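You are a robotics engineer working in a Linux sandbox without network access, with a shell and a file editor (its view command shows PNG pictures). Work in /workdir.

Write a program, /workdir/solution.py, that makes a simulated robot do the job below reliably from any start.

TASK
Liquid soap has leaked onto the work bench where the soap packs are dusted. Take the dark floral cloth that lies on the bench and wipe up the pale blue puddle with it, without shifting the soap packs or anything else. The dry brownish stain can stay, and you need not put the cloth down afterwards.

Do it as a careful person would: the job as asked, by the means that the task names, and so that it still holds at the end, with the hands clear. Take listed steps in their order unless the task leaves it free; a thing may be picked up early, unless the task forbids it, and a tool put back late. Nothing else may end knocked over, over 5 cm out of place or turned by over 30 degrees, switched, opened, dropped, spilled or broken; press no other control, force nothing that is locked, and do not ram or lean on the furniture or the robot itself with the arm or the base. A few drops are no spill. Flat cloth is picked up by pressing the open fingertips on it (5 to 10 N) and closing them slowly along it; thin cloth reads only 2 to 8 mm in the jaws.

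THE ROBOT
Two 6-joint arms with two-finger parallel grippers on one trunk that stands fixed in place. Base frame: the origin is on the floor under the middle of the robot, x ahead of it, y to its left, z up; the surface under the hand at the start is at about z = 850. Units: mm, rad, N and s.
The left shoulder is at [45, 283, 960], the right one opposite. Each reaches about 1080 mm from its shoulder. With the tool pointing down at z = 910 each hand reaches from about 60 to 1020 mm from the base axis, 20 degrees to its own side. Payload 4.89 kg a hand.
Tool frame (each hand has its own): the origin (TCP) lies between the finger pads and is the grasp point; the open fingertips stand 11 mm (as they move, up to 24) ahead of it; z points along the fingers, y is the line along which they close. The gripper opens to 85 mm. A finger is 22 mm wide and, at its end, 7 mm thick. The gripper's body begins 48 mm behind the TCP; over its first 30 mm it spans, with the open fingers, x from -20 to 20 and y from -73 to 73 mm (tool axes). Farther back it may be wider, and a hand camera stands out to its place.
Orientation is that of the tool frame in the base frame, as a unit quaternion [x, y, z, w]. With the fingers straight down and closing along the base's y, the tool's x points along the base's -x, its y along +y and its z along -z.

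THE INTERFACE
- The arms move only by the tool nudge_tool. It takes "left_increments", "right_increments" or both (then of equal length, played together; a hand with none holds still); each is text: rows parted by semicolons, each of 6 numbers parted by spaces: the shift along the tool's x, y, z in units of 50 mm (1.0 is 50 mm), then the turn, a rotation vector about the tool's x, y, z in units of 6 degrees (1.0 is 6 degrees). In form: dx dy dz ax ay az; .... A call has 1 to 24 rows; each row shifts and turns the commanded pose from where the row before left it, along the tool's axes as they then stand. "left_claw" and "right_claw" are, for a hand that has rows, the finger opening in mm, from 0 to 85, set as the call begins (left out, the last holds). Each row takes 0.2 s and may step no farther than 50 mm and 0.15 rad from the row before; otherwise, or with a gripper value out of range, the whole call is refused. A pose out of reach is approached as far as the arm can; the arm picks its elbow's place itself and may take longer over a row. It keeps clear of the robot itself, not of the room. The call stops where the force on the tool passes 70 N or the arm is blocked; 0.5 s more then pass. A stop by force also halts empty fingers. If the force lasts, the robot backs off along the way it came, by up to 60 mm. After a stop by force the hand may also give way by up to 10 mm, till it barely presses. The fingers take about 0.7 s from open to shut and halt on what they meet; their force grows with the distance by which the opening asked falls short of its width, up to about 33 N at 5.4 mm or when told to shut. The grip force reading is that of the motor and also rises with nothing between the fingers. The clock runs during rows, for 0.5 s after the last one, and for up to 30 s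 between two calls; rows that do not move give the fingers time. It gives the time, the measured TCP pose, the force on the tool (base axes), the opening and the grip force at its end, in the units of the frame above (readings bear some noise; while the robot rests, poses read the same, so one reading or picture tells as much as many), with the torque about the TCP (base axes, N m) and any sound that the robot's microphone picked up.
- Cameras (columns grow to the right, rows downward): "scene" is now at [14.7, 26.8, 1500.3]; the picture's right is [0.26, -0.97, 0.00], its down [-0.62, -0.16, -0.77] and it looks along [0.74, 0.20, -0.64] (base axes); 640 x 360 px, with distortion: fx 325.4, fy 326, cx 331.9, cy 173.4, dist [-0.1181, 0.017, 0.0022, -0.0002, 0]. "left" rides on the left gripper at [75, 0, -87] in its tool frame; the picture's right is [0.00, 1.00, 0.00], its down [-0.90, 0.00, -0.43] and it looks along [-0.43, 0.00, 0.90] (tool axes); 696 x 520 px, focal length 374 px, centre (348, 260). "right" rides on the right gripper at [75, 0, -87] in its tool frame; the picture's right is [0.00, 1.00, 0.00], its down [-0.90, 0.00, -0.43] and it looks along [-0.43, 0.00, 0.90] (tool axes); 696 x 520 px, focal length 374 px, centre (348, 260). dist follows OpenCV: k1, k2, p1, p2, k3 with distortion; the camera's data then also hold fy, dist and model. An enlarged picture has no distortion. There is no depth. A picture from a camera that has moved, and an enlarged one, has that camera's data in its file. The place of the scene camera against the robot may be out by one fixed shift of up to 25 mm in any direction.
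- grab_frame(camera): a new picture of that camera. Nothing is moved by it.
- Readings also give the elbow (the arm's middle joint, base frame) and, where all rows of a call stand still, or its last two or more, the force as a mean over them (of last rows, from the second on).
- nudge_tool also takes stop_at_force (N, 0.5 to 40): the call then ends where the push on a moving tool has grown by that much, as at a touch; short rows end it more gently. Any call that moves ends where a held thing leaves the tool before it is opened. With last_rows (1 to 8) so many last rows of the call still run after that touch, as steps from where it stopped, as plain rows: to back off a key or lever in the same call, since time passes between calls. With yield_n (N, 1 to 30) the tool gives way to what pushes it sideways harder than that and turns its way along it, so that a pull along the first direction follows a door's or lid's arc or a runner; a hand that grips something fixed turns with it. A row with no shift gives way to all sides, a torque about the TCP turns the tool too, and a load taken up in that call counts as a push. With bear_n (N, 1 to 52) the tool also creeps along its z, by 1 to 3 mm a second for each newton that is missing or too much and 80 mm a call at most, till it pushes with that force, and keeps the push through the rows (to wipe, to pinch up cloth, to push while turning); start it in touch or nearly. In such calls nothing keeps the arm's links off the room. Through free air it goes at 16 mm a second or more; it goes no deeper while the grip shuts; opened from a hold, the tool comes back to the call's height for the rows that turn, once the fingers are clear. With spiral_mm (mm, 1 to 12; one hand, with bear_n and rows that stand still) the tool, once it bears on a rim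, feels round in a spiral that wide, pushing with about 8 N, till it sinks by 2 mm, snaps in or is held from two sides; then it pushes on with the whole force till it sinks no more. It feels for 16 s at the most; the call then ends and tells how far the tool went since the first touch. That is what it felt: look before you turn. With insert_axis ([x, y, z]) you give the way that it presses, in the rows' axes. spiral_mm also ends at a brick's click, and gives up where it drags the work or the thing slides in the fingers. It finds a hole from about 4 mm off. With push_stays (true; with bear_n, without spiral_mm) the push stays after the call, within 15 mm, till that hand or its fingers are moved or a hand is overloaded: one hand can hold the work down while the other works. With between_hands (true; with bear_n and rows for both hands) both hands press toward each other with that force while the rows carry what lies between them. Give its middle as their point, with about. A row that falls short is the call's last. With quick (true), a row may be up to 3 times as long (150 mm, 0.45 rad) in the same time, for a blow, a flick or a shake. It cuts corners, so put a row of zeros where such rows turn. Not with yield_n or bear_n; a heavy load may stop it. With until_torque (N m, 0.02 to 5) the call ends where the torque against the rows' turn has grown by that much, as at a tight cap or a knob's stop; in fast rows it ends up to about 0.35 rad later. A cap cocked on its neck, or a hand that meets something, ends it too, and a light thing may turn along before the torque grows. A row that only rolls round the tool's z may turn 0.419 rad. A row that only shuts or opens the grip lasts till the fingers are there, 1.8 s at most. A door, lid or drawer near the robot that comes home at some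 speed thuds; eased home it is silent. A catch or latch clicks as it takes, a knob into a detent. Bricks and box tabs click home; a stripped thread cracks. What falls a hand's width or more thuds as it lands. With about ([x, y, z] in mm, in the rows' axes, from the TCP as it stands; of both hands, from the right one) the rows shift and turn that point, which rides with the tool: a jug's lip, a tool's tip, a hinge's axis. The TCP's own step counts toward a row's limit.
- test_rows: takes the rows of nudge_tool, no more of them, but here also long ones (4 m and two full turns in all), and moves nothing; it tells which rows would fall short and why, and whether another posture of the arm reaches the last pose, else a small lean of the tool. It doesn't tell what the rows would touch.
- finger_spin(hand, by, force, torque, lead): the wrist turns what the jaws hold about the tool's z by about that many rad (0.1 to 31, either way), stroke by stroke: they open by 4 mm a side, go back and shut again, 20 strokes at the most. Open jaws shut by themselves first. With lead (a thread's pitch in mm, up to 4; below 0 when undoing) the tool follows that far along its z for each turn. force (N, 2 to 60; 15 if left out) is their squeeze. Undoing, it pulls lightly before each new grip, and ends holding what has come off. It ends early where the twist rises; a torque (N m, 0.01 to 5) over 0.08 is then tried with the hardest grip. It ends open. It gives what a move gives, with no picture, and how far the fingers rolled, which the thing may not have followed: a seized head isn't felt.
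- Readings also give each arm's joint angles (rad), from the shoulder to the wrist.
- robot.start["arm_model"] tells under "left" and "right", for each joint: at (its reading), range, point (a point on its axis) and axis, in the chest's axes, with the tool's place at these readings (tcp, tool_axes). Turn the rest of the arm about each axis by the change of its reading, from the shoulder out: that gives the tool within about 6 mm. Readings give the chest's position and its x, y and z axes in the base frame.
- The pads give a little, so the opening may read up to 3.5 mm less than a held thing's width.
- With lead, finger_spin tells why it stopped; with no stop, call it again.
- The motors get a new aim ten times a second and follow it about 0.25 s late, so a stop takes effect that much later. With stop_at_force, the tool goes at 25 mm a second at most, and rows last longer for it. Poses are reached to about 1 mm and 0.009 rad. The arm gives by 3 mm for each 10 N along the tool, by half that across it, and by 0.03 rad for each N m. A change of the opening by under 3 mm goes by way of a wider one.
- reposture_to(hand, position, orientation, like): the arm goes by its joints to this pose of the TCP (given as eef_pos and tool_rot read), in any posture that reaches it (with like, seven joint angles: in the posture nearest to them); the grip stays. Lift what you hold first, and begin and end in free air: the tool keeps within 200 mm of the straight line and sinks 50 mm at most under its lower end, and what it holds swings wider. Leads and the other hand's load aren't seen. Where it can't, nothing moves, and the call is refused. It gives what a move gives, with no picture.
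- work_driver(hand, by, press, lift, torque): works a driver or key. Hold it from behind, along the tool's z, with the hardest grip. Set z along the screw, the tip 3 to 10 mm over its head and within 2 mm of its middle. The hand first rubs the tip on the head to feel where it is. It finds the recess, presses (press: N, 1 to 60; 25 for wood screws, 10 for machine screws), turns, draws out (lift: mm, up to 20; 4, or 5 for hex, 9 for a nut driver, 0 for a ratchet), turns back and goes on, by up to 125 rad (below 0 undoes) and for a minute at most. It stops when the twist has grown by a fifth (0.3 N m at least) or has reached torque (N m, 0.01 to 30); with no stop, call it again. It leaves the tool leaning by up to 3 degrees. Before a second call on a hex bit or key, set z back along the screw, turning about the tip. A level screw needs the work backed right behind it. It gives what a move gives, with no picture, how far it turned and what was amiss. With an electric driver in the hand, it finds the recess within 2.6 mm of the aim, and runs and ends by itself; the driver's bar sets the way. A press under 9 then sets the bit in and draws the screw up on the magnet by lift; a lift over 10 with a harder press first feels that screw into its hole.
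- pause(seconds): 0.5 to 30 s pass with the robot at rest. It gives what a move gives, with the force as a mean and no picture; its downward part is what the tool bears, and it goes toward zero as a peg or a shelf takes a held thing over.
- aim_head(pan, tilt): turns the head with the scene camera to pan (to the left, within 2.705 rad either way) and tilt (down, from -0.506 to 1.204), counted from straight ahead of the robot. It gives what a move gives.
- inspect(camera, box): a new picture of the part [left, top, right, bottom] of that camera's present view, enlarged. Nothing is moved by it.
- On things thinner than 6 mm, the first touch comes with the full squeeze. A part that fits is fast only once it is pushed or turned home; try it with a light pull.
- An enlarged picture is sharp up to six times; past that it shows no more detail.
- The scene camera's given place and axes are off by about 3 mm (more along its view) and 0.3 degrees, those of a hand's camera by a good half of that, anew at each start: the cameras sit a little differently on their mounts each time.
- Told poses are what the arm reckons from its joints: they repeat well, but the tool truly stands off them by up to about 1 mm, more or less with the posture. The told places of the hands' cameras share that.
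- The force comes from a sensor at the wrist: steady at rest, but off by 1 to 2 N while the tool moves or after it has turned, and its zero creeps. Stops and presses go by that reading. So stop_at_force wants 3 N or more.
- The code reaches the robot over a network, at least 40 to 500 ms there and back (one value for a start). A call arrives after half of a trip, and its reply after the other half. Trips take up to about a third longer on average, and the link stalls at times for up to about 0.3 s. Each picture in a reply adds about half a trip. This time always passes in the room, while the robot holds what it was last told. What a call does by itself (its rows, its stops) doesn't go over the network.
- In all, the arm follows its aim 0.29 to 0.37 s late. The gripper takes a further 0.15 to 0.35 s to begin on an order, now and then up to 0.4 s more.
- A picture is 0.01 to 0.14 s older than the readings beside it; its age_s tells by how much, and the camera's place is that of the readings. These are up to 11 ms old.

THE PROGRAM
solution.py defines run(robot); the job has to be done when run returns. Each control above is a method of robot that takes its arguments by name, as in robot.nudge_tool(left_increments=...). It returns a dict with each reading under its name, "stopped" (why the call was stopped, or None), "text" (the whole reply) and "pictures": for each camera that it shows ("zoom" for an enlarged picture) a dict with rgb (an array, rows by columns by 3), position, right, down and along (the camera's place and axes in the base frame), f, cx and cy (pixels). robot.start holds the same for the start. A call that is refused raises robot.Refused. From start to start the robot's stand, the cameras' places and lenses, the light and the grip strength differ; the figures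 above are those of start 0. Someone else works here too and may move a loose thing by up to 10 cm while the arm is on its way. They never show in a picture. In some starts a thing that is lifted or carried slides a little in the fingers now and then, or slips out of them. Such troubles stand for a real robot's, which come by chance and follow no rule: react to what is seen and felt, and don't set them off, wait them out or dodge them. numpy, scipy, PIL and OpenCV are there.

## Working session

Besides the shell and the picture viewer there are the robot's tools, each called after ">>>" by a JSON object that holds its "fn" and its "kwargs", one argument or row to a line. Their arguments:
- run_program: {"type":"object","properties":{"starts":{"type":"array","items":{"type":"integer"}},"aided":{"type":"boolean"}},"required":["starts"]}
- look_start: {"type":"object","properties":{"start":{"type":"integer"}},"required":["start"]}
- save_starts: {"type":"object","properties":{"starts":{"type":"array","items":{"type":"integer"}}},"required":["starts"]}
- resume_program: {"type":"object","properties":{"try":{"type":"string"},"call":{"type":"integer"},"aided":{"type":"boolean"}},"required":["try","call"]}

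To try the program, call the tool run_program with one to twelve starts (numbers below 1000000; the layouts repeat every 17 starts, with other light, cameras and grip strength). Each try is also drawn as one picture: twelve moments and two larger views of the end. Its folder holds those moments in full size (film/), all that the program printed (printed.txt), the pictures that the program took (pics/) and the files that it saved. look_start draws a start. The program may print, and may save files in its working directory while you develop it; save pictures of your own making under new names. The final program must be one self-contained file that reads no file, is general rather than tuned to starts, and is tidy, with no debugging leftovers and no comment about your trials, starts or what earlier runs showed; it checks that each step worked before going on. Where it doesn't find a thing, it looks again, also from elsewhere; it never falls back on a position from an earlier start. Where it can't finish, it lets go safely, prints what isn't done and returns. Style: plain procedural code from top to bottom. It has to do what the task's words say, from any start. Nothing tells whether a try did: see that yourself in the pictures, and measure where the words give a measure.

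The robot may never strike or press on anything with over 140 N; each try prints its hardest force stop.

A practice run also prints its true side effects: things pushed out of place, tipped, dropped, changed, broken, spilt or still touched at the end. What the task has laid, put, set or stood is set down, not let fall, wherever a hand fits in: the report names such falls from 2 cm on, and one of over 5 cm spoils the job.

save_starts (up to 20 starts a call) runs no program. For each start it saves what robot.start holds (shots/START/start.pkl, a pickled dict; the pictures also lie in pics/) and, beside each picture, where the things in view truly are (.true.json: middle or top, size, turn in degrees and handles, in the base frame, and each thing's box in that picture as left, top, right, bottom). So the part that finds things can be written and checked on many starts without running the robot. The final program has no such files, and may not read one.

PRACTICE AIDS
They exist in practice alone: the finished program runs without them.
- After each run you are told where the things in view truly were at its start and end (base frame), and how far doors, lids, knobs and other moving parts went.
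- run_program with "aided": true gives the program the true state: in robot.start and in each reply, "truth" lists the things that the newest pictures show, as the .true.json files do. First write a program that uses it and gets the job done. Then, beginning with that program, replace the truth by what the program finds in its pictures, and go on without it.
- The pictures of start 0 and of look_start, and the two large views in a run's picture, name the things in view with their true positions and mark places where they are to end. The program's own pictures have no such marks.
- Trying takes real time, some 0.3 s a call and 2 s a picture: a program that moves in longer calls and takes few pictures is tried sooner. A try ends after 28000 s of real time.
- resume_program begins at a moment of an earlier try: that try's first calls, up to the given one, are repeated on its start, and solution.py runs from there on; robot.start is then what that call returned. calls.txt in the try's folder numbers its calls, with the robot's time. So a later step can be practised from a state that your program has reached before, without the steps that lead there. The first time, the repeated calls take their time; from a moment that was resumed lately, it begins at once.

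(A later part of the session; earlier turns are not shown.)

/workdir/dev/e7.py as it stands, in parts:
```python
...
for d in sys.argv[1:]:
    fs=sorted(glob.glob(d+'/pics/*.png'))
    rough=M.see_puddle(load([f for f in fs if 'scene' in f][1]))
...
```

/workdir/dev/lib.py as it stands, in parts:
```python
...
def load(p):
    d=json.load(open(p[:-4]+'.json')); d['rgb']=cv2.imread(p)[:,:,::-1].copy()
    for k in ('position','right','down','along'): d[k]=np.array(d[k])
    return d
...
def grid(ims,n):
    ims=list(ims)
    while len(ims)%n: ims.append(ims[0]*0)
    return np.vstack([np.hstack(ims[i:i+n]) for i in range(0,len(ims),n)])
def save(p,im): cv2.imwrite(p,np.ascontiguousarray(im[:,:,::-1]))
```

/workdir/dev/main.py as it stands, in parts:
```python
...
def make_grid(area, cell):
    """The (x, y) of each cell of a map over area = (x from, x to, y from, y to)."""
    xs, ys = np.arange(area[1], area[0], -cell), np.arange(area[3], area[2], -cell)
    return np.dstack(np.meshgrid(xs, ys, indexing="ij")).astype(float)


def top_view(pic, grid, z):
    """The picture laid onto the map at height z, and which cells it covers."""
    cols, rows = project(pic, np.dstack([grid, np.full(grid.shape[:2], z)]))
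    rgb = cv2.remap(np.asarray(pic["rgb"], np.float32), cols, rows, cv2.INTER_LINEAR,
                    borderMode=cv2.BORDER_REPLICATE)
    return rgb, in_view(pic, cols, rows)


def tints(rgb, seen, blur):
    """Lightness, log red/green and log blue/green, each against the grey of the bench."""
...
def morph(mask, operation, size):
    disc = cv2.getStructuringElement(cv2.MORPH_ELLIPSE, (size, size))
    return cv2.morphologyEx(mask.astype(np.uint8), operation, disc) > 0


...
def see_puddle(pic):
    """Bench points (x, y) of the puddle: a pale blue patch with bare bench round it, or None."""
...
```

>>> {"fn": "run_program", "kwargs": {
  "starts": [24,25,26,27,28,29,30,31],
  "aided": true
}}

```text
start 24: the program ran to its end; ended at 166 s after 76 calls; force stops 0; side effects: none; picture: runs/010_start24/film.png
truly, at the start (base frame, mm): spare floral cloth middle [865.0, 54.0, 854.0], its own corners [[978.0, -52.0, 855.0], [967.0, 160.0, 856.0], [767.0, 154.0, 853.0], [779.0, -59.0, 853.0]], 100% lying open; sticky herbal soap pack middle [630.0, -180.0, 878.0], turned 90.0 degrees; shelf care card middle [570.0, -370.0, 850.0], turned -90.0 degrees; dusty rose soap pack middle [630.0, 195.0, 879.0], turned 90.0 degrees; dusty aqua soap pack middle [620.0, -50.0, 878.0], turned 90.0 degrees; self-inking stamp middle [570.0, -520.0, 894.0], turned -90.0 degrees; dusty lemon soap pack middle [640.0, 80.0, 878.0], turned 90.0 degrees; kitchen scale tare button middle [814.0, -225.0, 869.0], slid to -0.0 (shut 0.0, open 2.0); stamp's sprung foot middle [570.0, -520.0, 869.0], slid to -0.0 (shut 0.0, open 12.0); wad of shrink film middle [750.0, 253.0, 855.0], its own corners [[733.0, 241.0, 850.0], [768.0, 284.0, 858.0], [777.0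, 262.0, 859.0], [725.0, 222.0, 852.0]], 24% lying open; spray bottle middle [840.0, 250.0, 985.0], turned 160.0 degrees; spray bottle trigger middle [874.0, 237.0, 1075.0], turned to -0.0 degrees (shut 0.0, open 20.0); price checker middle [838.0, -420.0, 950.0], turned 90.0 degrees; kitchen scale middle [900.0, -170.0, 859.0], turned -90.0 degrees; plastic crate middle [810.0, 480.0, 935.0], turned -180.0 degrees; herbal soap pack middle [800.0, 480.0, 890.0], turned 180.0 degrees
truly, at the end (base frame, mm): spare floral cloth middle [447.0, -202.0, 869.0], its own corners [[451.0, -164.0, 853.0], [475.0, -235.0, 853.0], [393.0, -180.0, 882.0], [345.0, -220.0, 854.0]], 29% lying open; dusty aqua soap pack middle [620.0, -50.0, 878.0], turned 90.0 degrees; dusty lemon soap pack middle [640.0, 80.0, 878.0], turned 90.0 degrees; dusty rose soap pack middle [630.0, 195.0, 879.0], turned 90.0 degrees; sticky herbal soap pack middle [630.0, -180.0, 878.0], turned 90.0 degrees; herbal soap pack middle [800.0, 480.0, 890.0], turned 180.0 degrees; plastic crate middle [810.0, 480.0, 935.0], turned -180.0 degrees; wad of shrink film middle [750.0, 253.0, 855.0], its own corners [[733.0, 241.0, 850.0], [768.0, 284.0, 858.0], [777.0, 262.0, 859.0], [725.0, 222.0, 852.0]], 24% lying open
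truly, parts that move: kitchen scale tare button slides from 0 (shut) to 2 (open) mm: -0 at the start, -0 to -0 on the way, -0 at the end; stamp's sprung foot slides from 0 (shut) to 12 (open) mm: -0 at the start, -0 to -0 on the way, -0 at the end; spray bottle trigger turns from 0 (shut) to 20 (open) degrees: -0 at the start, -0 to -0 on the way, -0 at the end; scan key slides from 0 (shut) to 2 (open) mm: -0 at the start, -0 to -0 on the way, -0 at the end
Done: the puddle is wiped up.

start 25: the program ran to its end; ended at 153 s after 76 calls; force stops 0; side effects: none; picture: runs/010_start25/film.png
truly, at the start (base frame, mm): spare floral cloth middle [865.0, 4.0, 854.0], its own corners [[978.0, -101.0, 855.0], [967.0, 111.0, 856.0], [767.0, 104.0, 853.0], [779.0, -109.0, 853.0]], 100% lying open; sticky herbal soap pack middle [630.0, -230.0, 878.0], turned 90.0 degrees; spray bottle middle [840.0, 200.0, 985.0], turned 160.0 degrees; plastic crate middle [810.0, 430.0, 935.0], turned -180.0 degrees; wad of shrink film middle [749.0, 203.0, 855.0], its own corners [[733.0, 192.0, 850.0], [768.0, 234.0, 858.0], [777.0, 212.0, 859.0], [725.0, 172.0, 852.0]], 24% lying open; dusty rose soap pack middle [630.0, 145.0, 879.0], turned 90.0 degrees; herbal soap pack middle [800.0, 430.0, 890.0], turned -180.0 degrees; spray bottle trigger middle [874.0, 188.0, 1075.0], turned to -0.0 degrees (shut 0.0, open 20.0); shelf care card middle [570.0, -420.0, 850.0], turned -90.0 degrees; dusty aqua soap pack middle [620.0, -100.0, 878.0], turned 90.0 degrees; kitchen scale tare button middle [814.0, -275.0, 869.0], slid to -0.0 (shut 0.0, open 2.0); scan key middle [750.0, -470.0, 879.0], slid to -0.0 (shut 0.0, open 2.0); aqua soap pack middle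 [900.0, 430.0, 890.0], turned -180.0 degrees; self-inking stamp middle [570.0, -570.0, 894.0], turned -90.0 degrees; dusty lemon soap pack middle [640.0, 30.0, 878.0], turned 90.0 degrees; stamp's sprung foot middle [570.0, -570.0, 869.0], slid to -0.0 (shut 0.0, open 12.0)
truly, at the end (base frame, mm): spare floral cloth middle [433.0, -268.0, 865.0], its own corners [[426.0, -348.0, 860.0], [483.0, -301.0, 858.0], [372.0, -247.0, 870.0], [361.0, -233.0, 857.0]], 38% lying open; dusty aqua soap pack middle [620.0, -100.0, 878.0], turned 90.0 degrees; dusty lemon soap pack middle [640.0, 30.0, 878.0], turned 90.0 degrees; dusty rose soap pack middle [630.0, 145.0, 879.0], turned 90.0 degrees; sticky herbal soap pack middle [630.0, -230.0, 878.0], turned 90.0 degrees; herbal soap pack middle [800.0, 430.0, 890.0], turned -180.0 degrees; plastic crate middle [810.0, 430.0, 935.0], turned -180.0 degrees
truly, parts that move: spray bottle trigger turns from 0 (shut) to 20 (open) degrees: -0 at the start, -0 to -0 on the way, -0 at the end; kitchen scale tare button slides from 0 (shut) to 2 (open) mm: -0 at the start, -0 to -0 on the way, -0 at the end; scan key slides from 0 (shut) to 2 (open) mm: -0 at the start, -0 to -0 on the way, -0 at the end; stamp's sprung foot slides from 0 (shut) to 12 (open) mm: -0 at the start, -0 to -0 on the way, -0 at the end
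Done: the puddle is wiped up.

start 26: the program ran to its end; ended at 187 s after 85 calls; force stops 0; side effects: none; picture: runs/010_start26/film.png
truly, at the start (base frame, mm): spare floral cloth middle [915.0, -46.0, 854.0], its own corners [[1028.0, -152.0, 855.0], [1017.0, 60.0, 856.0], [817.0, 54.0, 853.0], [829.0, -159.0, 853.0]], 100% lying open; sticky herbal soap pack middle [680.0, -280.0, 878.0], turned 90.0 degrees; dusty rose soap pack middle [680.0, 95.0, 879.0], turned 90.0 degrees; dusty aqua soap pack middle [670.0, -150.0, 878.0], turned 90.0 degrees; shelf care card middle [620.0, -470.0, 850.0], turned -90.0 degrees; dusty lemon soap pack middle [690.0, -20.0, 878.0], turned 90.0 degrees; wad of shrink film middle [800.0, 153.0, 855.0], its own corners [[783.0, 141.0, 850.0], [818.0, 184.0, 858.0], [827.0, 162.0, 859.0], [775.0, 122.0, 852.0]], 24% lying open; self-inking stamp middle [620.0, -620.0, 894.0], turned -90.0 degrees; spray bottle middle [890.0, 150.0, 985.0], turned 160.0 degrees; stamp's sprung foot middle [620.0, -620.0, 869.0], slid to -0.0 (shut 0.0, open 12.0); kitchen scale tare button middle [864.0, -325.0, 869.0], slid to -0.0 (shut 0.0, open 2.0); plastic crate middle [860.0, 380.0, 935.0], turned -180.0 degrees; herbal soap pack middle [850.0, 380.0, 890.0], turned 180.0 degrees
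truly, at the end (base frame, mm): spare floral cloth middle [465.0, -286.0, 874.0], its own corners [[441.0, -260.0, 866.0], [510.0, -239.0, 854.0], [410.0, -255.0, 859.0], [397.0, -260.0, 857.0]], 25% lying open; dusty aqua soap pack middle [670.0, -150.0, 878.0], turned 90.0 degrees; dusty lemon soap pack middle [690.0, -20.0, 878.0], turned 90.0 degrees; dusty rose soap pack middle [680.0, 95.0, 879.0], turned 90.0 degrees; sticky herbal soap pack middle [680.0, -280.0, 878.0], turned 90.0 degrees
truly, parts that move: stamp's sprung foot slides from 0 (shut) to 12 (open) mm: -0 at the start, -0 to -0 on the way, -0 at the end; kitchen scale tare button slides from 0 (shut) to 2 (open) mm: -0 at the start, -0 to -0 on the way, -0 at the end; spray bottle trigger turns from 0 (shut) to 20 (open) degrees: -0 at the start, -0 to -0 on the way, -0 at the end; scan key slides from 0 (shut) to 2 (open) mm: -0 at the start, -0 to -0 on the way, -0 at the end
Done: the puddle is wiped up.

start 27: the program ran to its end; ended at 152 s after 74 calls; force stops 0; side effects: none; picture: runs/010_start27/film.png
truly, at the start (base frame, mm): spare floral cloth middle [865.0, 54.0, 854.0], its own corners [[978.0, -52.0, 855.0], [967.0, 160.0, 856.0], [767.0, 154.0, 853.0], [779.0, -59.0, 853.0]], 100% lying open; dusty rose soap pack middle [630.0, 195.0, 879.0], turned 90.0 degrees; spray bottle middle [840.0, 250.0, 985.0], turned 160.0 degrees; wad of shrink film middle [750.0, 253.0, 855.0], its own corners [[733.0, 241.0, 850.0], [768.0, 284.0, 858.0], [777.0, 262.0, 859.0], [725.0, 222.0, 852.0]], 24% lying open; spray bottle trigger middle [874.0, 237.0, 1075.0], turned to -0.0 degrees (shut 0.0, open 20.0); sticky herbal soap pack middle [630.0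, -180.0, 878.0], turned 90.0 degrees; plastic crate middle [810.0, 480.0, 935.0], turned -180.0 degrees; herbal soap pack middle [800.0, 480.0, 890.0], turned 180.0 degrees; dusty lemon soap pack middle [640.0, 80.0, 878.0], turned 90.0 degrees; dusty aqua soap pack middle [620.0, -50.0, 878.0], turned 90.0 degrees; shelf care card middle [570.0, -370.0, 850.0], turned -90.0 degrees; aqua soap pack middle [900.0, 480.0, 890.0], turned -180.0 degrees; kitchen scale tare button middle [814.0, -225.0, 869.0], slid to -0.0 (shut 0.0, open 2.0); scan key middle [750.0, -420.0, 879.0], slid to -0.0 (shut 0.0, open 2.0); self-inking stamp middle [570.0, -520.0, 894.0], turned -90.0 degrees; stamp's sprung foot middle [570.0, -520.0, 869.0], slid to -0.0 (shut 0.0, open 12.0)
truly, at the end (base frame, mm): spare floral cloth middle [432.0, -195.0, 868.0], its own corners [[428.0, -253.0, 857.0], [501.0, -247.0, 856.0], [386.0, -180.0, 859.0], [331.0, -227.0, 861.0]], 31% lying open; dusty aqua soap pack middle [620.0, -50.0, 878.0], turned 90.0 degrees; dusty lemon soap pack middle [640.0, 80.0, 878.0], turned 90.0 degrees; dusty rose soap pack middle [630.0, 195.0, 879.0], turned 90.0 degrees; sticky herbal soap pack middle [630.0, -180.0, 878.0], turned 90.0 degrees; herbal soap pack middle [800.0, 480.0, 890.0], turned 180.0 degrees; plastic crate middle [810.0, 480.0, 935.0], turned -180.0 degrees; wad of shrink film middle [750.0, 253.0, 855.0], its own corners [[733.0, 241.0, 850.0], [768.0, 284.0, 858.0], [777.0, 262.0, 859.0], [725.0, 222.0, 852.0]], 24% lying open
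truly, parts that move: spray bottle trigger turns from 0 (shut) to 20 (open) degrees: -0 at the start, -0 to -0 on the way, -0 at the end; kitchen scale tare button slides from 0 (shut) to 2 (open) mm: -0 at the start, -0 to -0 on the way, -0 at the end; scan key slides from 0 (shut) to 2 (open) mm: -0 at the start, -0 to -0 on the way, -0 at the end; stamp's sprung foot slides from 0 (shut) to 12 (open) mm: -0 at the start, -0 to -0 on the way, -0 at the end
Done: the puddle is wiped up.

start 28: the program ran to its end; ended at 126 s after 66 calls; force stops 0; side effects: none; picture: runs/010_start28/film.png
truly, at the start (base frame, mm): spare floral cloth middle [865.0, 4.0, 854.0], its own corners [[978.0, -101.0, 855.0], [967.0, 111.0, 856.0], [767.0, 104.0, 853.0], [779.0, -109.0, 853.0]], 100% lying open; sticky herbal soap pack middle [630.0, -230.0, 878.0], turned 90.0 degrees; shelf care card middle [570.0, -420.0, 850.0], turned -90.0 degrees; dusty rose soap pack middle [630.0, 145.0, 879.0], turned 90.0 degrees; kitchen scale tare button middle [814.0, -275.0, 869.0], slid to -0.0 (shut 0.0, open 2.0); dusty aqua soap pack middle [620.0, -100.0, 878.0], turned 90.0 degrees; scan key middle [750.0, -470.0, 879.0], slid to -0.0 (shut 0.0, open 2.0); dusty lemon soap pack middle [640.0, 30.0, 878.0], turned 90.0 degrees; self-inking stamp middle [570.0, -570.0, 894.0], turned -90.0 degrees; price checker middle [838.0, -470.0, 950.0], turned 90.0 degrees; kitchen scale middle [900.0, -220.0, 859.0], turned -90.0 degrees; stamp's sprung foot middle [570.0, -570.0, 869.0], slid to -0.0 (shut 0.0, open 12.0); wad of shrink film middle [749.0, 203.0, 855.0], its own corners [[733.0, 192.0, 850.0], [768.0, 234.0, 858.0], [777.0, 212.0, 859.0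], [725.0, 172.0, 852.0]], 24% lying open; spray bottle middle [840.0, 200.0, 985.0], turned 160.0 degrees
truly, at the end (base frame, mm): spare floral cloth middle [434.0, -245.0, 874.0], its own corners [[418.0, -218.0, 895.0], [489.0, -266.0, 871.0], [433.0, -198.0, 852.0], [379.0, -263.0, 853.0]], 24% lying open; dusty aqua soap pack middle [620.0, -100.0, 878.0], turned 90.0 degrees; dusty lemon soap pack middle [640.0, 30.0, 878.0], turned 90.0 degrees; dusty rose soap pack middle [630.0, 145.0, 879.0], turned 90.0 degrees; sticky herbal soap pack middle [630.0, -230.0, 878.0], turned 90.0 degrees; herbal soap pack middle [800.0, 430.0, 890.0], turned -180.0 degrees; plastic crate middle [810.0, 430.0, 935.0], turned -180.0 degrees
truly, parts that move: kitchen scale tare button slides from 0 (shut) to 2 (open) mm: -0 at the start, -0 to -0 on the way, -0 at the end; scan key slides from 0 (shut) to 2 (open) mm: -0 at the start, -0 to -0 on the way, -0 at the end; stamp's sprung foot slides from 0 (shut) to 12 (open) mm: -0 at the start, -0 to -0 on the way, -0 at the end; spray bottle trigger turns from 0 (shut) to 20 (open) degrees: -0 at the start, -0 to -0 on the way, -0 at the end
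Done: the puddle is wiped up.

start 29: the program ran to its end; ended at 155 s after 60 calls; force stops 0; side effects: none; picture: runs/010_start29/film.png
truly, at the start (base frame, mm): spare floral cloth middle [865.0, 54.0, 854.0], its own corners [[978.0, -52.0, 855.0], [967.0, 160.0, 856.0], [767.0, 154.0, 853.0], [779.0, -59.0, 853.0]], 100% lying open; sticky herbal soap pack middle [630.0, -180.0, 878.0], turned 90.0 degrees; shelf care card middle [570.0, -370.0, 850.0], turned -90.0 degrees; dusty aqua soap pack middle [620.0, -50.0, 878.0], turned 90.0 degrees; dusty rose soap pack middle [630.0, 195.0, 879.0], turned 90.0 degrees; kitchen scale tare button middle [814.0, -225.0, 869.0], slid to -0.0 (shut 0.0, open 2.0); scan key middle [750.0, -420.0, 879.0], slid to -0.0 (shut 0.0, open 2.0); self-inking stamp middle [570.0, -520.0, 894.0], turned -90.0 degrees; wad of shrink film middle [750.0, 253.0, 855.0], its own corners [[733.0, 241.0, 850.0], [768.0, 284.0, 858.0], [777.0, 262.0, 859.0], [725.0, 222.0, 852.0]], 24% lying open; spray bottle trigger middle [874.0, 237.0, 1075.0], turned to -0.0 degrees (shut 0.0, open 20.0); stamp's sprung foot middle [570.0, -520.0, 869.0], slid to -0.0 (shut 0.0, open 12.0); spray bottle middle [840.0, 250.0, 985.0], turned 160.0 degrees; dusty lemon soap pack middle [640.0, 80.0, 878.0], turned 90.0 degrees; plastic crate middle [810.0, 480.0, 935.0], turned -180.0 degrees; herbal soap pack middle [800.0, 480.0, 890.0], turned 180.0 degrees; kitchen scale middle [900.0, -170.0, 859.0], turned -90.0 degrees
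truly, at the end (base frame, mm): spare floral cloth middle [450.0, -242.0, 870.0], its own corners [[400.0, -273.0, 853.0], [511.0, -241.0, 853.0], [438.0, -271.0, 853.0], [382.0, -179.0, 862.0]], 28% lying open; dusty aqua soap pack middle [620.0, -50.0, 878.0], turned 90.0 degrees; dusty lemon soap pack middle [640.0, 80.0, 878.0], turned 90.0 degrees; dusty rose soap pack middle [630.0, 195.0, 879.0], turned 90.0 degrees; sticky herbal soap pack middle [630.0, -180.0, 878.0], turned 90.0 degrees; herbal soap pack middle [800.0, 480.0, 890.0], turned 180.0 degrees; plastic crate middle [810.0, 480.0, 935.0], turned -180.0 degrees; wad of shrink film middle [750.0, 253.0, 855.0], its own corners [[733.0, 241.0, 850.0], [768.0, 284.0, 858.0], [777.0, 262.0, 859.0], [725.0, 222.0, 852.0]], 24% lying open
truly, parts that move: kitchen scale tare button slides from 0 (shut) to 2 (open) mm: -0 at the start, -0 to -0 on the way, -0 at the end; scan key slides from 0 (shut) to 2 (open) mm: -0 at the start, -0 to -0 on the way, -0 at the end; spray bottle trigger turns from 0 (shut) to 20 (open) degrees: -0 at the start, -0 to -0 on the way, -0 at the end; stamp's sprung foot slides from 0 (shut) to 12 (open) mm: -0 at the start, -0 to -0 on the way, -0 at the end
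Done: the puddle is wiped up.

start 30: the program ran to its end; ended at 159 s after 72 calls; force stops 0; side effects: none; picture: runs/010_start30/film.png
truly, at the start (base frame, mm): spare floral cloth middle [865.0, 4.0, 854.0], its own corners [[978.0, -101.0, 855.0], [967.0, 111.0, 856.0], [767.0, 104.0, 853.0], [779.0, -109.0, 853.0]], 100% lying open; sticky herbal soap pack middle [630.0, -230.0, 878.0], turned 90.0 degrees; dusty rose soap pack middle [630.0, 145.0, 879.0], turned 90.0 degrees; shelf care card middle [570.0, -420.0, 850.0], turned -90.0 degrees; scan key middle [750.0, -470.0, 879.0], slid to -0.0 (shut 0.0, open 2.0); kitchen scale tare button middle [814.0, -275.0, 869.0], slid to -0.0 (shut 0.0, open 2.0); dusty aqua soap pack middle [620.0, -100.0, 878.0], turned 90.0 degrees; dusty lemon soap pack middle [640.0, 30.0, 878.0], turned 90.0 degrees; self-inking stamp middle [570.0, -570.0, 894.0], turned -90.0 degrees; wad of shrink film middle [749.0, 203.0, 855.0], its own corners [[733.0, 192.0, 850.0], [768.0, 234.0, 858.0], [777.0, 212.0, 859.0], [725.0, 172.0, 852.0]], 24% lying open; stamp's sprung foot middle [570.0, -570.0, 869.0], slid to -0.0 (shut 0.0, open 12.0); price checker middle [838.0, -470.0, 950.0], turned 90.0 degrees; spray bottle trigger middle [874.0, 188.0, 1075.0], turned to -0.0 degrees (shut 0.0, open 20.0); spray bottle middle [840.0, 200.0, 985.0], turned 160.0 degrees; kitchen scale middle [900.0, -220.0, 859.0], turned -90.0 degrees; plastic crate middle [810.0, 430.0, 935.0], turned -180.0 degrees
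truly, at the end (base frame, mm): spare floral cloth middle [421.0, -243.0, 867.0], its own corners [[477.0, -224.0, 854.0], [531.0, -281.0, 854.0], [412.0, -201.0, 852.0], [333.0, -307.0, 852.0]], 38% lying open; dusty aqua soap pack middle [620.0, -100.0, 878.0], turned 90.0 degrees; dusty lemon soap pack middle [640.0, 30.0, 878.0], turned 90.0 degrees; dusty rose soap pack middle [630.0, 145.0, 879.0], turned 90.0 degrees; sticky herbal soap pack middle [630.0, -230.0, 878.0], turned 90.0 degrees; herbal soap pack middle [800.0, 430.0, 890.0], turned -180.0 degrees; plastic crate middle [810.0, 430.0, 935.0], turned -180.0 degrees
truly, parts that move: scan key slides from 0 (shut) to 2 (open) mm: -0 at the start, -0 to -0 on the way, -0 at the end; kitchen scale tare button slides from 0 (shut) to 2 (open) mm: -0 at the start, -0 to -0 on the way, -0 at the end; stamp's sprung foot slides from 0 (shut) to 12 (open) mm: -0 at the start, -0 to -0 on the way, -0 at the end; spray bottle trigger turns from 0 (shut) to 20 (open) degrees: -0 at the start, -0 to -0 on the way, -0 at the end
Done: the puddle is wiped up.

start 31: the program ran to its end; ended at 174 s after 85 calls; force stops 0; side effects: none; picture: runs/010_start31/film.png
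truly, at the start (base frame, mm): spare floral cloth middle [865.0, 4.0, 854.0], its own corners [[978.0, -102.0, 855.0], [967.0, 110.0, 856.0], [767.0, 104.0, 853.0], [779.0, -109.0, 853.0]], 100% lying open; sticky herbal soap pack middle [630.0, -230.0, 878.0], turned 90.0 degrees; dusty rose soap pack middle [630.0, 145.0, 879.0], turned 90.0 degrees; spray bottle trigger middle [874.0, 187.0, 1075.0], turned to -0.0 degrees (shut 0.0, open 20.0); dusty aqua soap pack middle [620.0, -100.0, 878.0], turned 90.0 degrees; spray bottle middle [840.0, 200.0, 985.0], turned 160.0 degrees; plastic crate middle [810.0, 430.0, 935.0], turned -180.0 degrees; wad of shrink film middle [750.0, 203.0, 855.0], its own corners [[733.0, 191.0, 850.0], [768.0, 234.0, 858.0], [777.0, 212.0, 859.0], [725.0, 172.0, 852.0]], 24% lying open; herbal soap pack middle [800.0, 430.0, 890.0], turned 180.0 degrees; shelf care card middle [570.0, -420.0, 850.0], turned -90.0 degrees; dusty lemon soap pack middle [640.0, 30.0, 878.0], turned 90.0 degrees; aqua soap pack middle [900.0, 430.0, 890.0], turned -180.0 degrees; kitchen scale tare button middle [814.0, -275.0, 869.0], slid to -0.0 (shut 0.0, open 2.0); self-inking stamp middle [570.0, -570.0, 894.0], turned -90.0 degrees; scan key middle [750.0, -470.0, 879.0], slid to -0.0 (shut 0.0, open 2.0); stamp's sprung foot middle [570.0, -570.0, 869.0], slid to -0.0 (shut 0.0, open 12.0)
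truly, at the end (base frame, mm): spare floral cloth middle [437.0, -260.0, 867.0], its own corners [[476.0, -333.0, 865.0], [464.0, -267.0, 854.0], [415.0, -202.0, 853.0], [360.0, -295.0, 854.0]], 33% lying open; dusty aqua soap pack middle [620.0, -100.0, 878.0], turned 90.0 degrees; dusty lemon soap pack middle [640.0, 30.0, 878.0], turned 90.0 degrees; dusty rose soap pack middle [630.0, 145.0, 879.0], turned 90.0 degrees; sticky herbal soap pack middle [630.0, -230.0, 878.0], turned 90.0 degrees; herbal soap pack middle [800.0, 430.0, 890.0], turned 180.0 degrees; plastic crate middle [810.0, 430.0, 935.0], turned -180.0 degrees
truly, parts that move: spray bottle trigger turns from 0 (shut) to 20 (open) degrees: -0 at the start, -0 to -0 on the way, -0 at the end; kitchen scale tare button slides from 0 (shut) to 2 (open) mm: -0 at the start, -0 to -0 on the way, -0 at the end; scan key slides from 0 (shut) to 2 (open) mm: -0 at the start, -0 to -0 on the way, -0 at the end; stamp's sprung foot slides from 0 (shut) to 12 (open) mm: -0 at the start, -0 to -0 on the way, -0 at the end
Done: the puddle is wiped up.
```

```bash
cd /workdir/dev && cp main.py ../solution.py && python3 e7.py ../runs/010_start* && for s in 24 25 26 27 28 29 30 31; do echo == $s; grep -E "DROP|claw=0|forc=4" ../runs/010_start$s/log.txt | cut -c1-88; done
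```

```text
== 24
28.2 r forc=4 incr=13 [861.4, 53.6, 868.3] F [1.4, 0.1, 1.6] w 85.1 0.9 stopped in row 9
33.5 r n=7 claw=0 incr=3 [859.0, 51.6, 880.4] F [2.7, 0.2, 6.4] w 5.5 19.1
DROP ('at', 680, -160)
53.7 r forc=4 incr=17 [420.0, -186.8, 874.3] F [-1.3, 0.1, 1.0] w 0.0 20.0 stopped in ro
78.1 r forc=4 incr=15 [598.6, -54.0, 923.1] F [0.5, -0.7, 2.6] w 85.1 0.8 stopped in row
90.8 r claw=0 incr=3 [598.7, -54.4, 937.3] F [-0.4, -0.2, 5.7] w 10.4 25.9
106.5 r forc=4 incr=17 [432.3, -118.4, 885.1] F [0.5, 0.5, 1.5] w 10.1 25.3 stopped in r
154.7 r forc=4 incr=17 [419.7, -185.7, 885.4] F [-0.2, 0.3, 2.4] w 10.1 25.7 stopped in 
== 25
26.3 r forc=4 incr=15 [861.4, 1.0, 865.7] F [0.7, 0.2, 2.3] w 85.1 1.0 stopped in row 11
33.8 r n=7 claw=0 incr=3 [859.5, 0.4, 878.4] F [-0.3, 1.6, 6.9] w 6.4 11.3
DROP ('at', 690, -200)
52.3 r forc=4 incr=17 [419.8, -234.2, 873.8] F [0.4, 0.4, 0.8] w 0.0 28.8 stopped in row
73.4 r forc=4 incr=14 [624.3, -150.5, 922.8] F [-0.3, -0.8, 2.2] w 85.1 1.0 stopped in r
82.7 r claw=0 incr=3 [624.7, -151.3, 936.4] F [-0.5, -0.7, 1.1] w 7.7 14.3
97.2 r forc=4 incr=17 [431.2, -168.0, 882.9] F [-0.1, 0.7, 1.9] w 7.7 14.2 stopped in ro
143.3 r forc=4 incr=17 [419.4, -233.8, 884.8] F [0.3, -0.1, 2.2] w 7.7 14.6 stopped in r
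== 26
25.2 r forc=4 incr=14 [911.8, -51.0, 866.0] F [0.6, 0.0, 2.6] w 85.2 0.4 stopped in row 
31.0 r n=7 claw=0 incr=3 [909.0, -51.5, 878.5] F [1.2, 2.5, 8.1] w 4.8 36.9
DROP ('at', 740, -150)
50.1 r forc=4 incr=17 [470.0, -286.6, 873.7] F [-0.4, 0.4, 0.7] w 0.0 29.8 stopped in ro
72.2 r forc=4 incr=13 [766.8, -188.9, 893.3] F [0.0, -0.4, 0.3] w 85.2 0.0
74.5 r forc=4 incr=12 [767.7, -189.4, 867.5] F [1.0, 0.3, 1.6] w 85.2 0.2 stopped in row
79.1 r n=7 claw=0 incr=3 [767.6, -190.5, 879.7] F [0.9, -2.4, 8.1] w 13.2 36.1
94.6 r forc=4 incr=17 [480.8, -219.8, 881.9] F [-0.3, 0.3, 2.8] w 13.2 34.5 stopped in r
143.4 r forc=4 incr=17 [449.8, 116.4, 881.9] F [0.2, -1.0, 3.0] w 12.8 34.0 stopped in r
177.0 r forc=4 incr=17 [470.4, -285.4, 882.2] F [0.3, 1.0, 1.8] w 12.8 34.3 stopped in r
== 27
26.4 r forc=4 incr=13 [861.0, 52.8, 867.2] F [0.0, -0.6, 1.6] w 85.2 0.8 stopped in row 
33.8 r n=7 claw=0 incr=3 [859.2, 51.3, 879.3] F [1.7, 0.3, 7.7] w 6.8 9.0
49.6 r forc=4 incr=17 [433.5, -119.7, 890.0] F [-0.6, -0.2, 2.4] w 6.0 7.7 stopped in ro
DROP ('wipe', 1)
76.9 r forc=4 incr=18 [420.3, -77.3, 872.7] F [-0.7, -0.4, 2.3] w 85.2 1.2 stopped in ro
82.5 r n=7 claw=0 incr=3 [420.2, -76.9, 884.9] F [1.3, 1.2, 7.8] w 11.6 32.0
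96.5 r forc=4 incr=17 [433.3, -115.4, 894.5] F [-0.4, 1.1, 2.2] w 11.6 30.9 stopped in r
141.9 r forc=4 incr=17 [419.4, -186.5, 893.4] F [0.6, -0.1, 1.5] w 11.6 31.1 stopped in 
== 28
26.7 r forc=4 incr=14 [860.8, 2.2, 866.7] F [0.4, 0.6, 1.1] w 85.1 0.5 stopped in row 10
33.8 r n=7 claw=0 incr=3 [858.3, 1.2, 879.3] F [-0.1, -0.5, 7.0] w 6.1 14.2
DROP ('at', 600, -260)
54.5 r forc=4 incr=23 [511.5, -233.8, 874.9] F [0.3, -0.2, 2.0] w 85.1 0.1 stopped in ro
58.6 r n=7 claw=0 incr=3 [512.2, -233.6, 884.4] F [1.3, 0.6, 9.3] w 19.8 25.2
70.8 r forc=4 incr=17 [431.3, -170.7, 889.8] F [-0.4, 0.1, 1.6] w 18.6 23.2 stopped in r
DROP ('after', 480, -100)
116.3 r forc=4 incr=17 [419.2, -236.1, 892.7] F [-0.3, 0.1, 1.3] w 17.1 28.2 stopped in 
== 29
29.0 r forc=4 incr=13 [785.9, -18.9, 864.2] F [-0.2, 0.2, 2.1] w 85.3 0.2 stopped in row
34.0 r n=7 claw=0 incr=3 [785.8, -18.6, 876.6] F [-0.6, 2.2, 7.3] w 6.1 30.2
51.6 r forc=4 incr=17 [429.1, -119.5, 889.9] F [-0.2, 0.9, 1.9] w 5.7 29.6 stopped in ro
102.8 r forc=4 incr=17 [408.6, 194.8, 885.2] F [-0.1, -0.1, 2.6] w 5.7 30.0 stopped in r
143.3 r forc=4 incr=17 [418.4, -185.2, 888.4] F [-0.1, 1.6, 1.7] w 5.7 29.3 stopped in r
== 30
28.1 r forc=4 incr=15 [861.9, 4.0, 866.6] F [0.9, 0.1, 0.6] w 85.1 0.2 stopped in row 11
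33.9 r n=7 claw=0 incr=3 [860.1, 2.8, 878.6] F [0.5, 1.1, 8.2] w 4.9 32.1
DROP ('at', 480, -105)
54.8 r forc=4 incr=17 [418.7, -234.5, 874.0] F [-0.1, 1.1, 1.0] w 0.0 25.6 stopped in ro
78.7 r forc=4 incr=19 [416.0, -62.2, 866.8] F [-0.2, -0.3, 1.8] w 85.1 1.0 stopped in ro
83.6 r n=7 claw=0 incr=3 [415.6, -61.9, 878.9] F [0.4, 1.6, 7.7] w 12.8 31.5
99.4 r forc=4 incr=17 [431.6, -163.8, 883.3] F [-0.1, -1.1, 0.9] w 12.4 31.4 stopped in 
147.7 r forc=4 incr=17 [419.6, -233.8, 882.9] F [0.5, -0.6, 1.0] w 12.4 31.1 stopped in 
== 31
24.0 r forc=4 incr=14 [861.2, 5.3, 865.6] F [-0.2, 0.7, 1.6] w 85.1 1.2 stopped in row 1
29.0 r n=7 claw=0 incr=3 [859.5, 3.9, 878.2] F [1.4, 0.8, 7.2] w 5.0 35.2
DROP ('at', 700, -50)
47.5 r forc=4 incr=17 [419.7, -236.5, 873.8] F [0.5, 0.3, 0.9] w 0.0 27.8 stopped in row
68.7 r forc=4 incr=14 [641.8, -10.8, 920.0] F [-0.1, -1.2, 2.3] w 85.1 1.1 stopped in ro
82.2 r claw=0 incr=3 [641.7, -11.4, 933.6] F [0.2, -0.6, 2.9] w 7.6 31.6
96.7 r forc=4 incr=17 [430.6, -169.5, 878.5] F [0.1, 0.2, 2.9] w 7.3 31.1 stopped in row
144.1 r forc=4 incr=17 [478.9, 156.2, 884.9] F [-0.3, 0.2, 1.9] w 7.3 30.2 stopped in ro
164.2 r forc=4 incr=17 [419.7, -236.0, 883.4] F [0.0, 0.5, 2.7] w 7.3 30.5 stopped in ro
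```

View /workdir/dev/t.png

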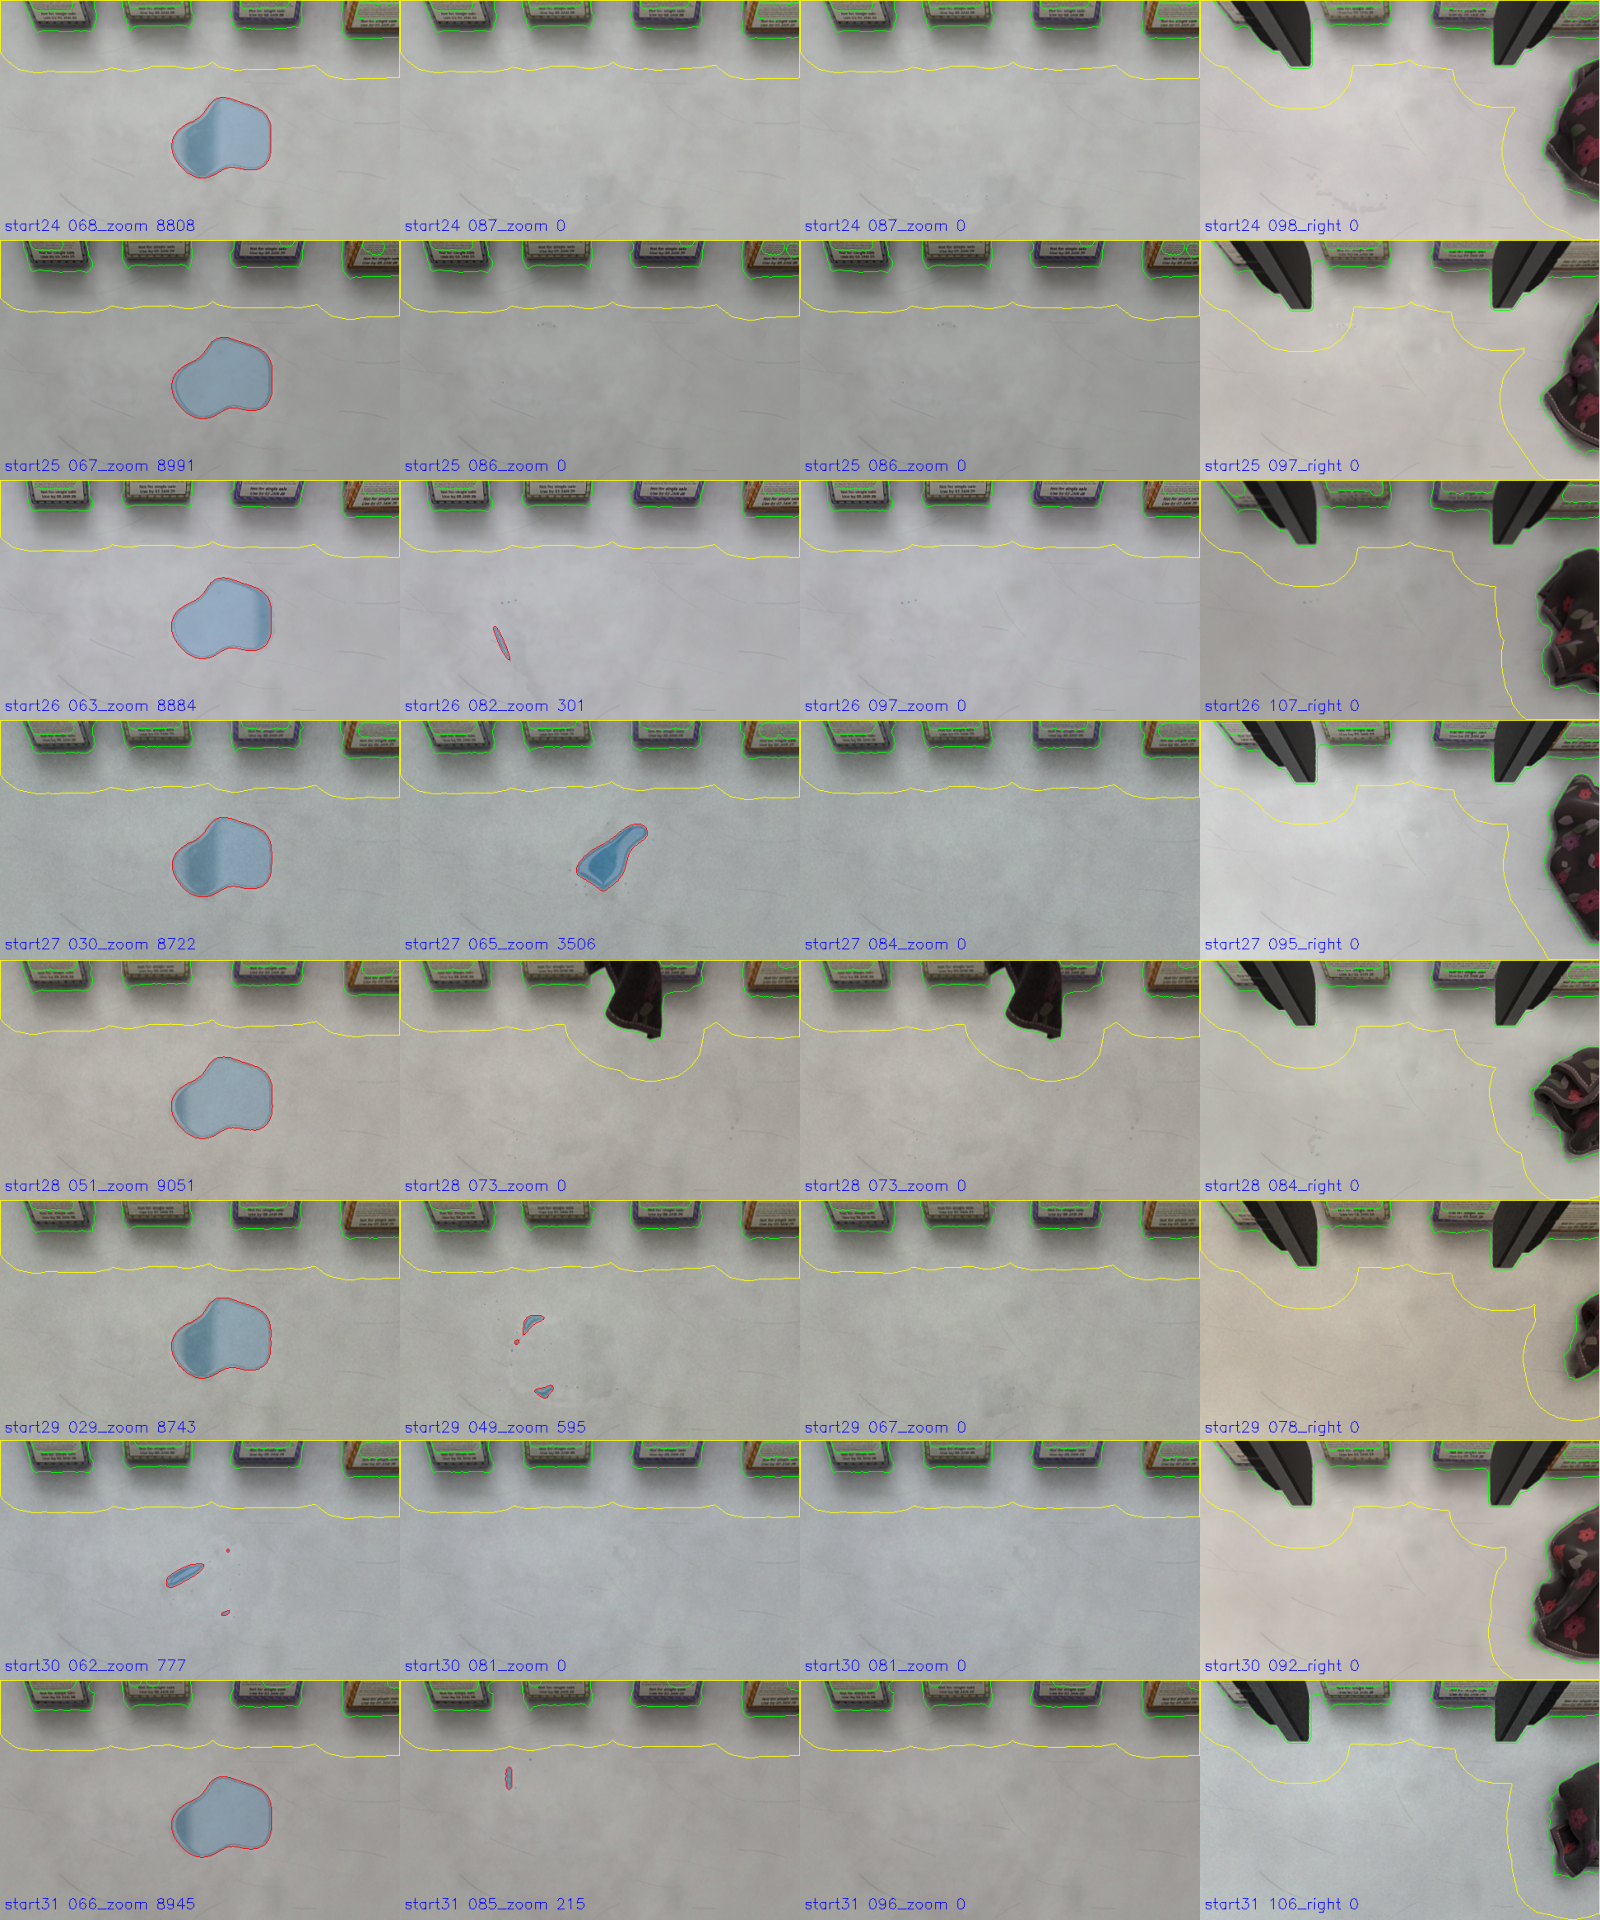

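```bash
cd /workdir/dev && cat > e9.py <<'EOF'
from lib import *
import main as M, time, glob, sys
ims=[]
for d in sys.argv[1:]:
    fs=sorted(glob.glob(d+'/pics/*.png'))
    rough=M.see_puddle(load([f for f in fs if 'scene' in f][1]))
    low,high=rough.min(0),rough.max(0)
    g=M.make_grid((low[0] - 75, high[0] + 65, low[1] - 140, high[1] + 180), 1)
    z=[f for f in fs if 'zoom' in f]
    T=[]
    for f in (z[0],z[-1]):
        rgb,seen=M.top_view(load(f),g,850); l,r,b=M.tints(rgb,seen,2.0); T.append((l,b-r))
    (l0,t0),(l1,t1)=T
    tot=t0[t0>0.07].sum()
    res=[t1[M.morph(t1>th,cv2.MORPH_OPEN,3)&(l1>.55)].sum() for th in (0.02,0.03)]
    print(d[8:],'puddle',round(tot),'median',round(float(np.median(t0[t0>.07])),2),'resid %',np.round(100*np.array(res)/tot,2),'noise',t1.std().round(4))
    a=np.clip(128+t1*3000,0,255).astype('u1'); b=np.clip(128+(l1-cv2.GaussianBlur(l1,(0,0),25))*1500,0,255).astype('u1')
    im=cv2.cvtColor(cv2.resize(np.vstack([a,b]),(350,370),interpolation=cv2.INTER_AREA),cv2.COLOR_GRAY2RGB)
    cv2.putText(im,d.split('_')[-1],(5,15),0,.5,(255,0,0),1); ims.append(im)
save('t.png',grid(ims,4))
EOF
python3 e9.py ../runs/009_start* ../runs/010_start*
```

```text
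009_start16 puddle 1996 median 0.23 resid % [0.07 0.01] noise 0.0049
009_start17 puddle 1978 median 0.23 resid % [0. 0.] noise 0.0051
009_start18 puddle 2307 median 0.24 resid % [0.07 0.01] noise 0.006
009_start19 puddle 1954 median 0.23 resid % [0.01 0.  ] noise 0.0056
009_start20 puddle 2057 median 0.23 resid % [0.01 0.  ] noise 0.0057
009_start21 puddle 2284 median 0.23 resid % [0.01 0.  ] noise 0.0044
009_start22 puddle 1964 median 0.23 resid % [0.02 0.  ] noise 0.0048
009_start23 puddle 2057 median 0.23 resid % [0.1 0. ] noise 0.0058
010_start24 puddle 2315 median 0.24 resid % [0.18 0.01] noise 0.0059
010_start25 puddle 1972 median 0.22 resid % [0. 0.] noise 0.0055
010_start26 puddle 2115 median 0.24 resid % [0.06 0.01] noise 0.005
010_start27 puddle 2228 median 0.24 resid % [0. 0.] noise 0.0049
010_start28 puddle 2081 median 0.23 resid % [0.01 0.  ] noise 0.0291
010_start29 puddle 2305 median 0.24 resid % [0.05 0.  ] noise 0.0061
010_start30 puddle 222 median 0.29 resid % [0. 0.] noise 0.0049
010_start31 puddle 2052 median 0.23 resid % [0. 0.] noise 0.005
```

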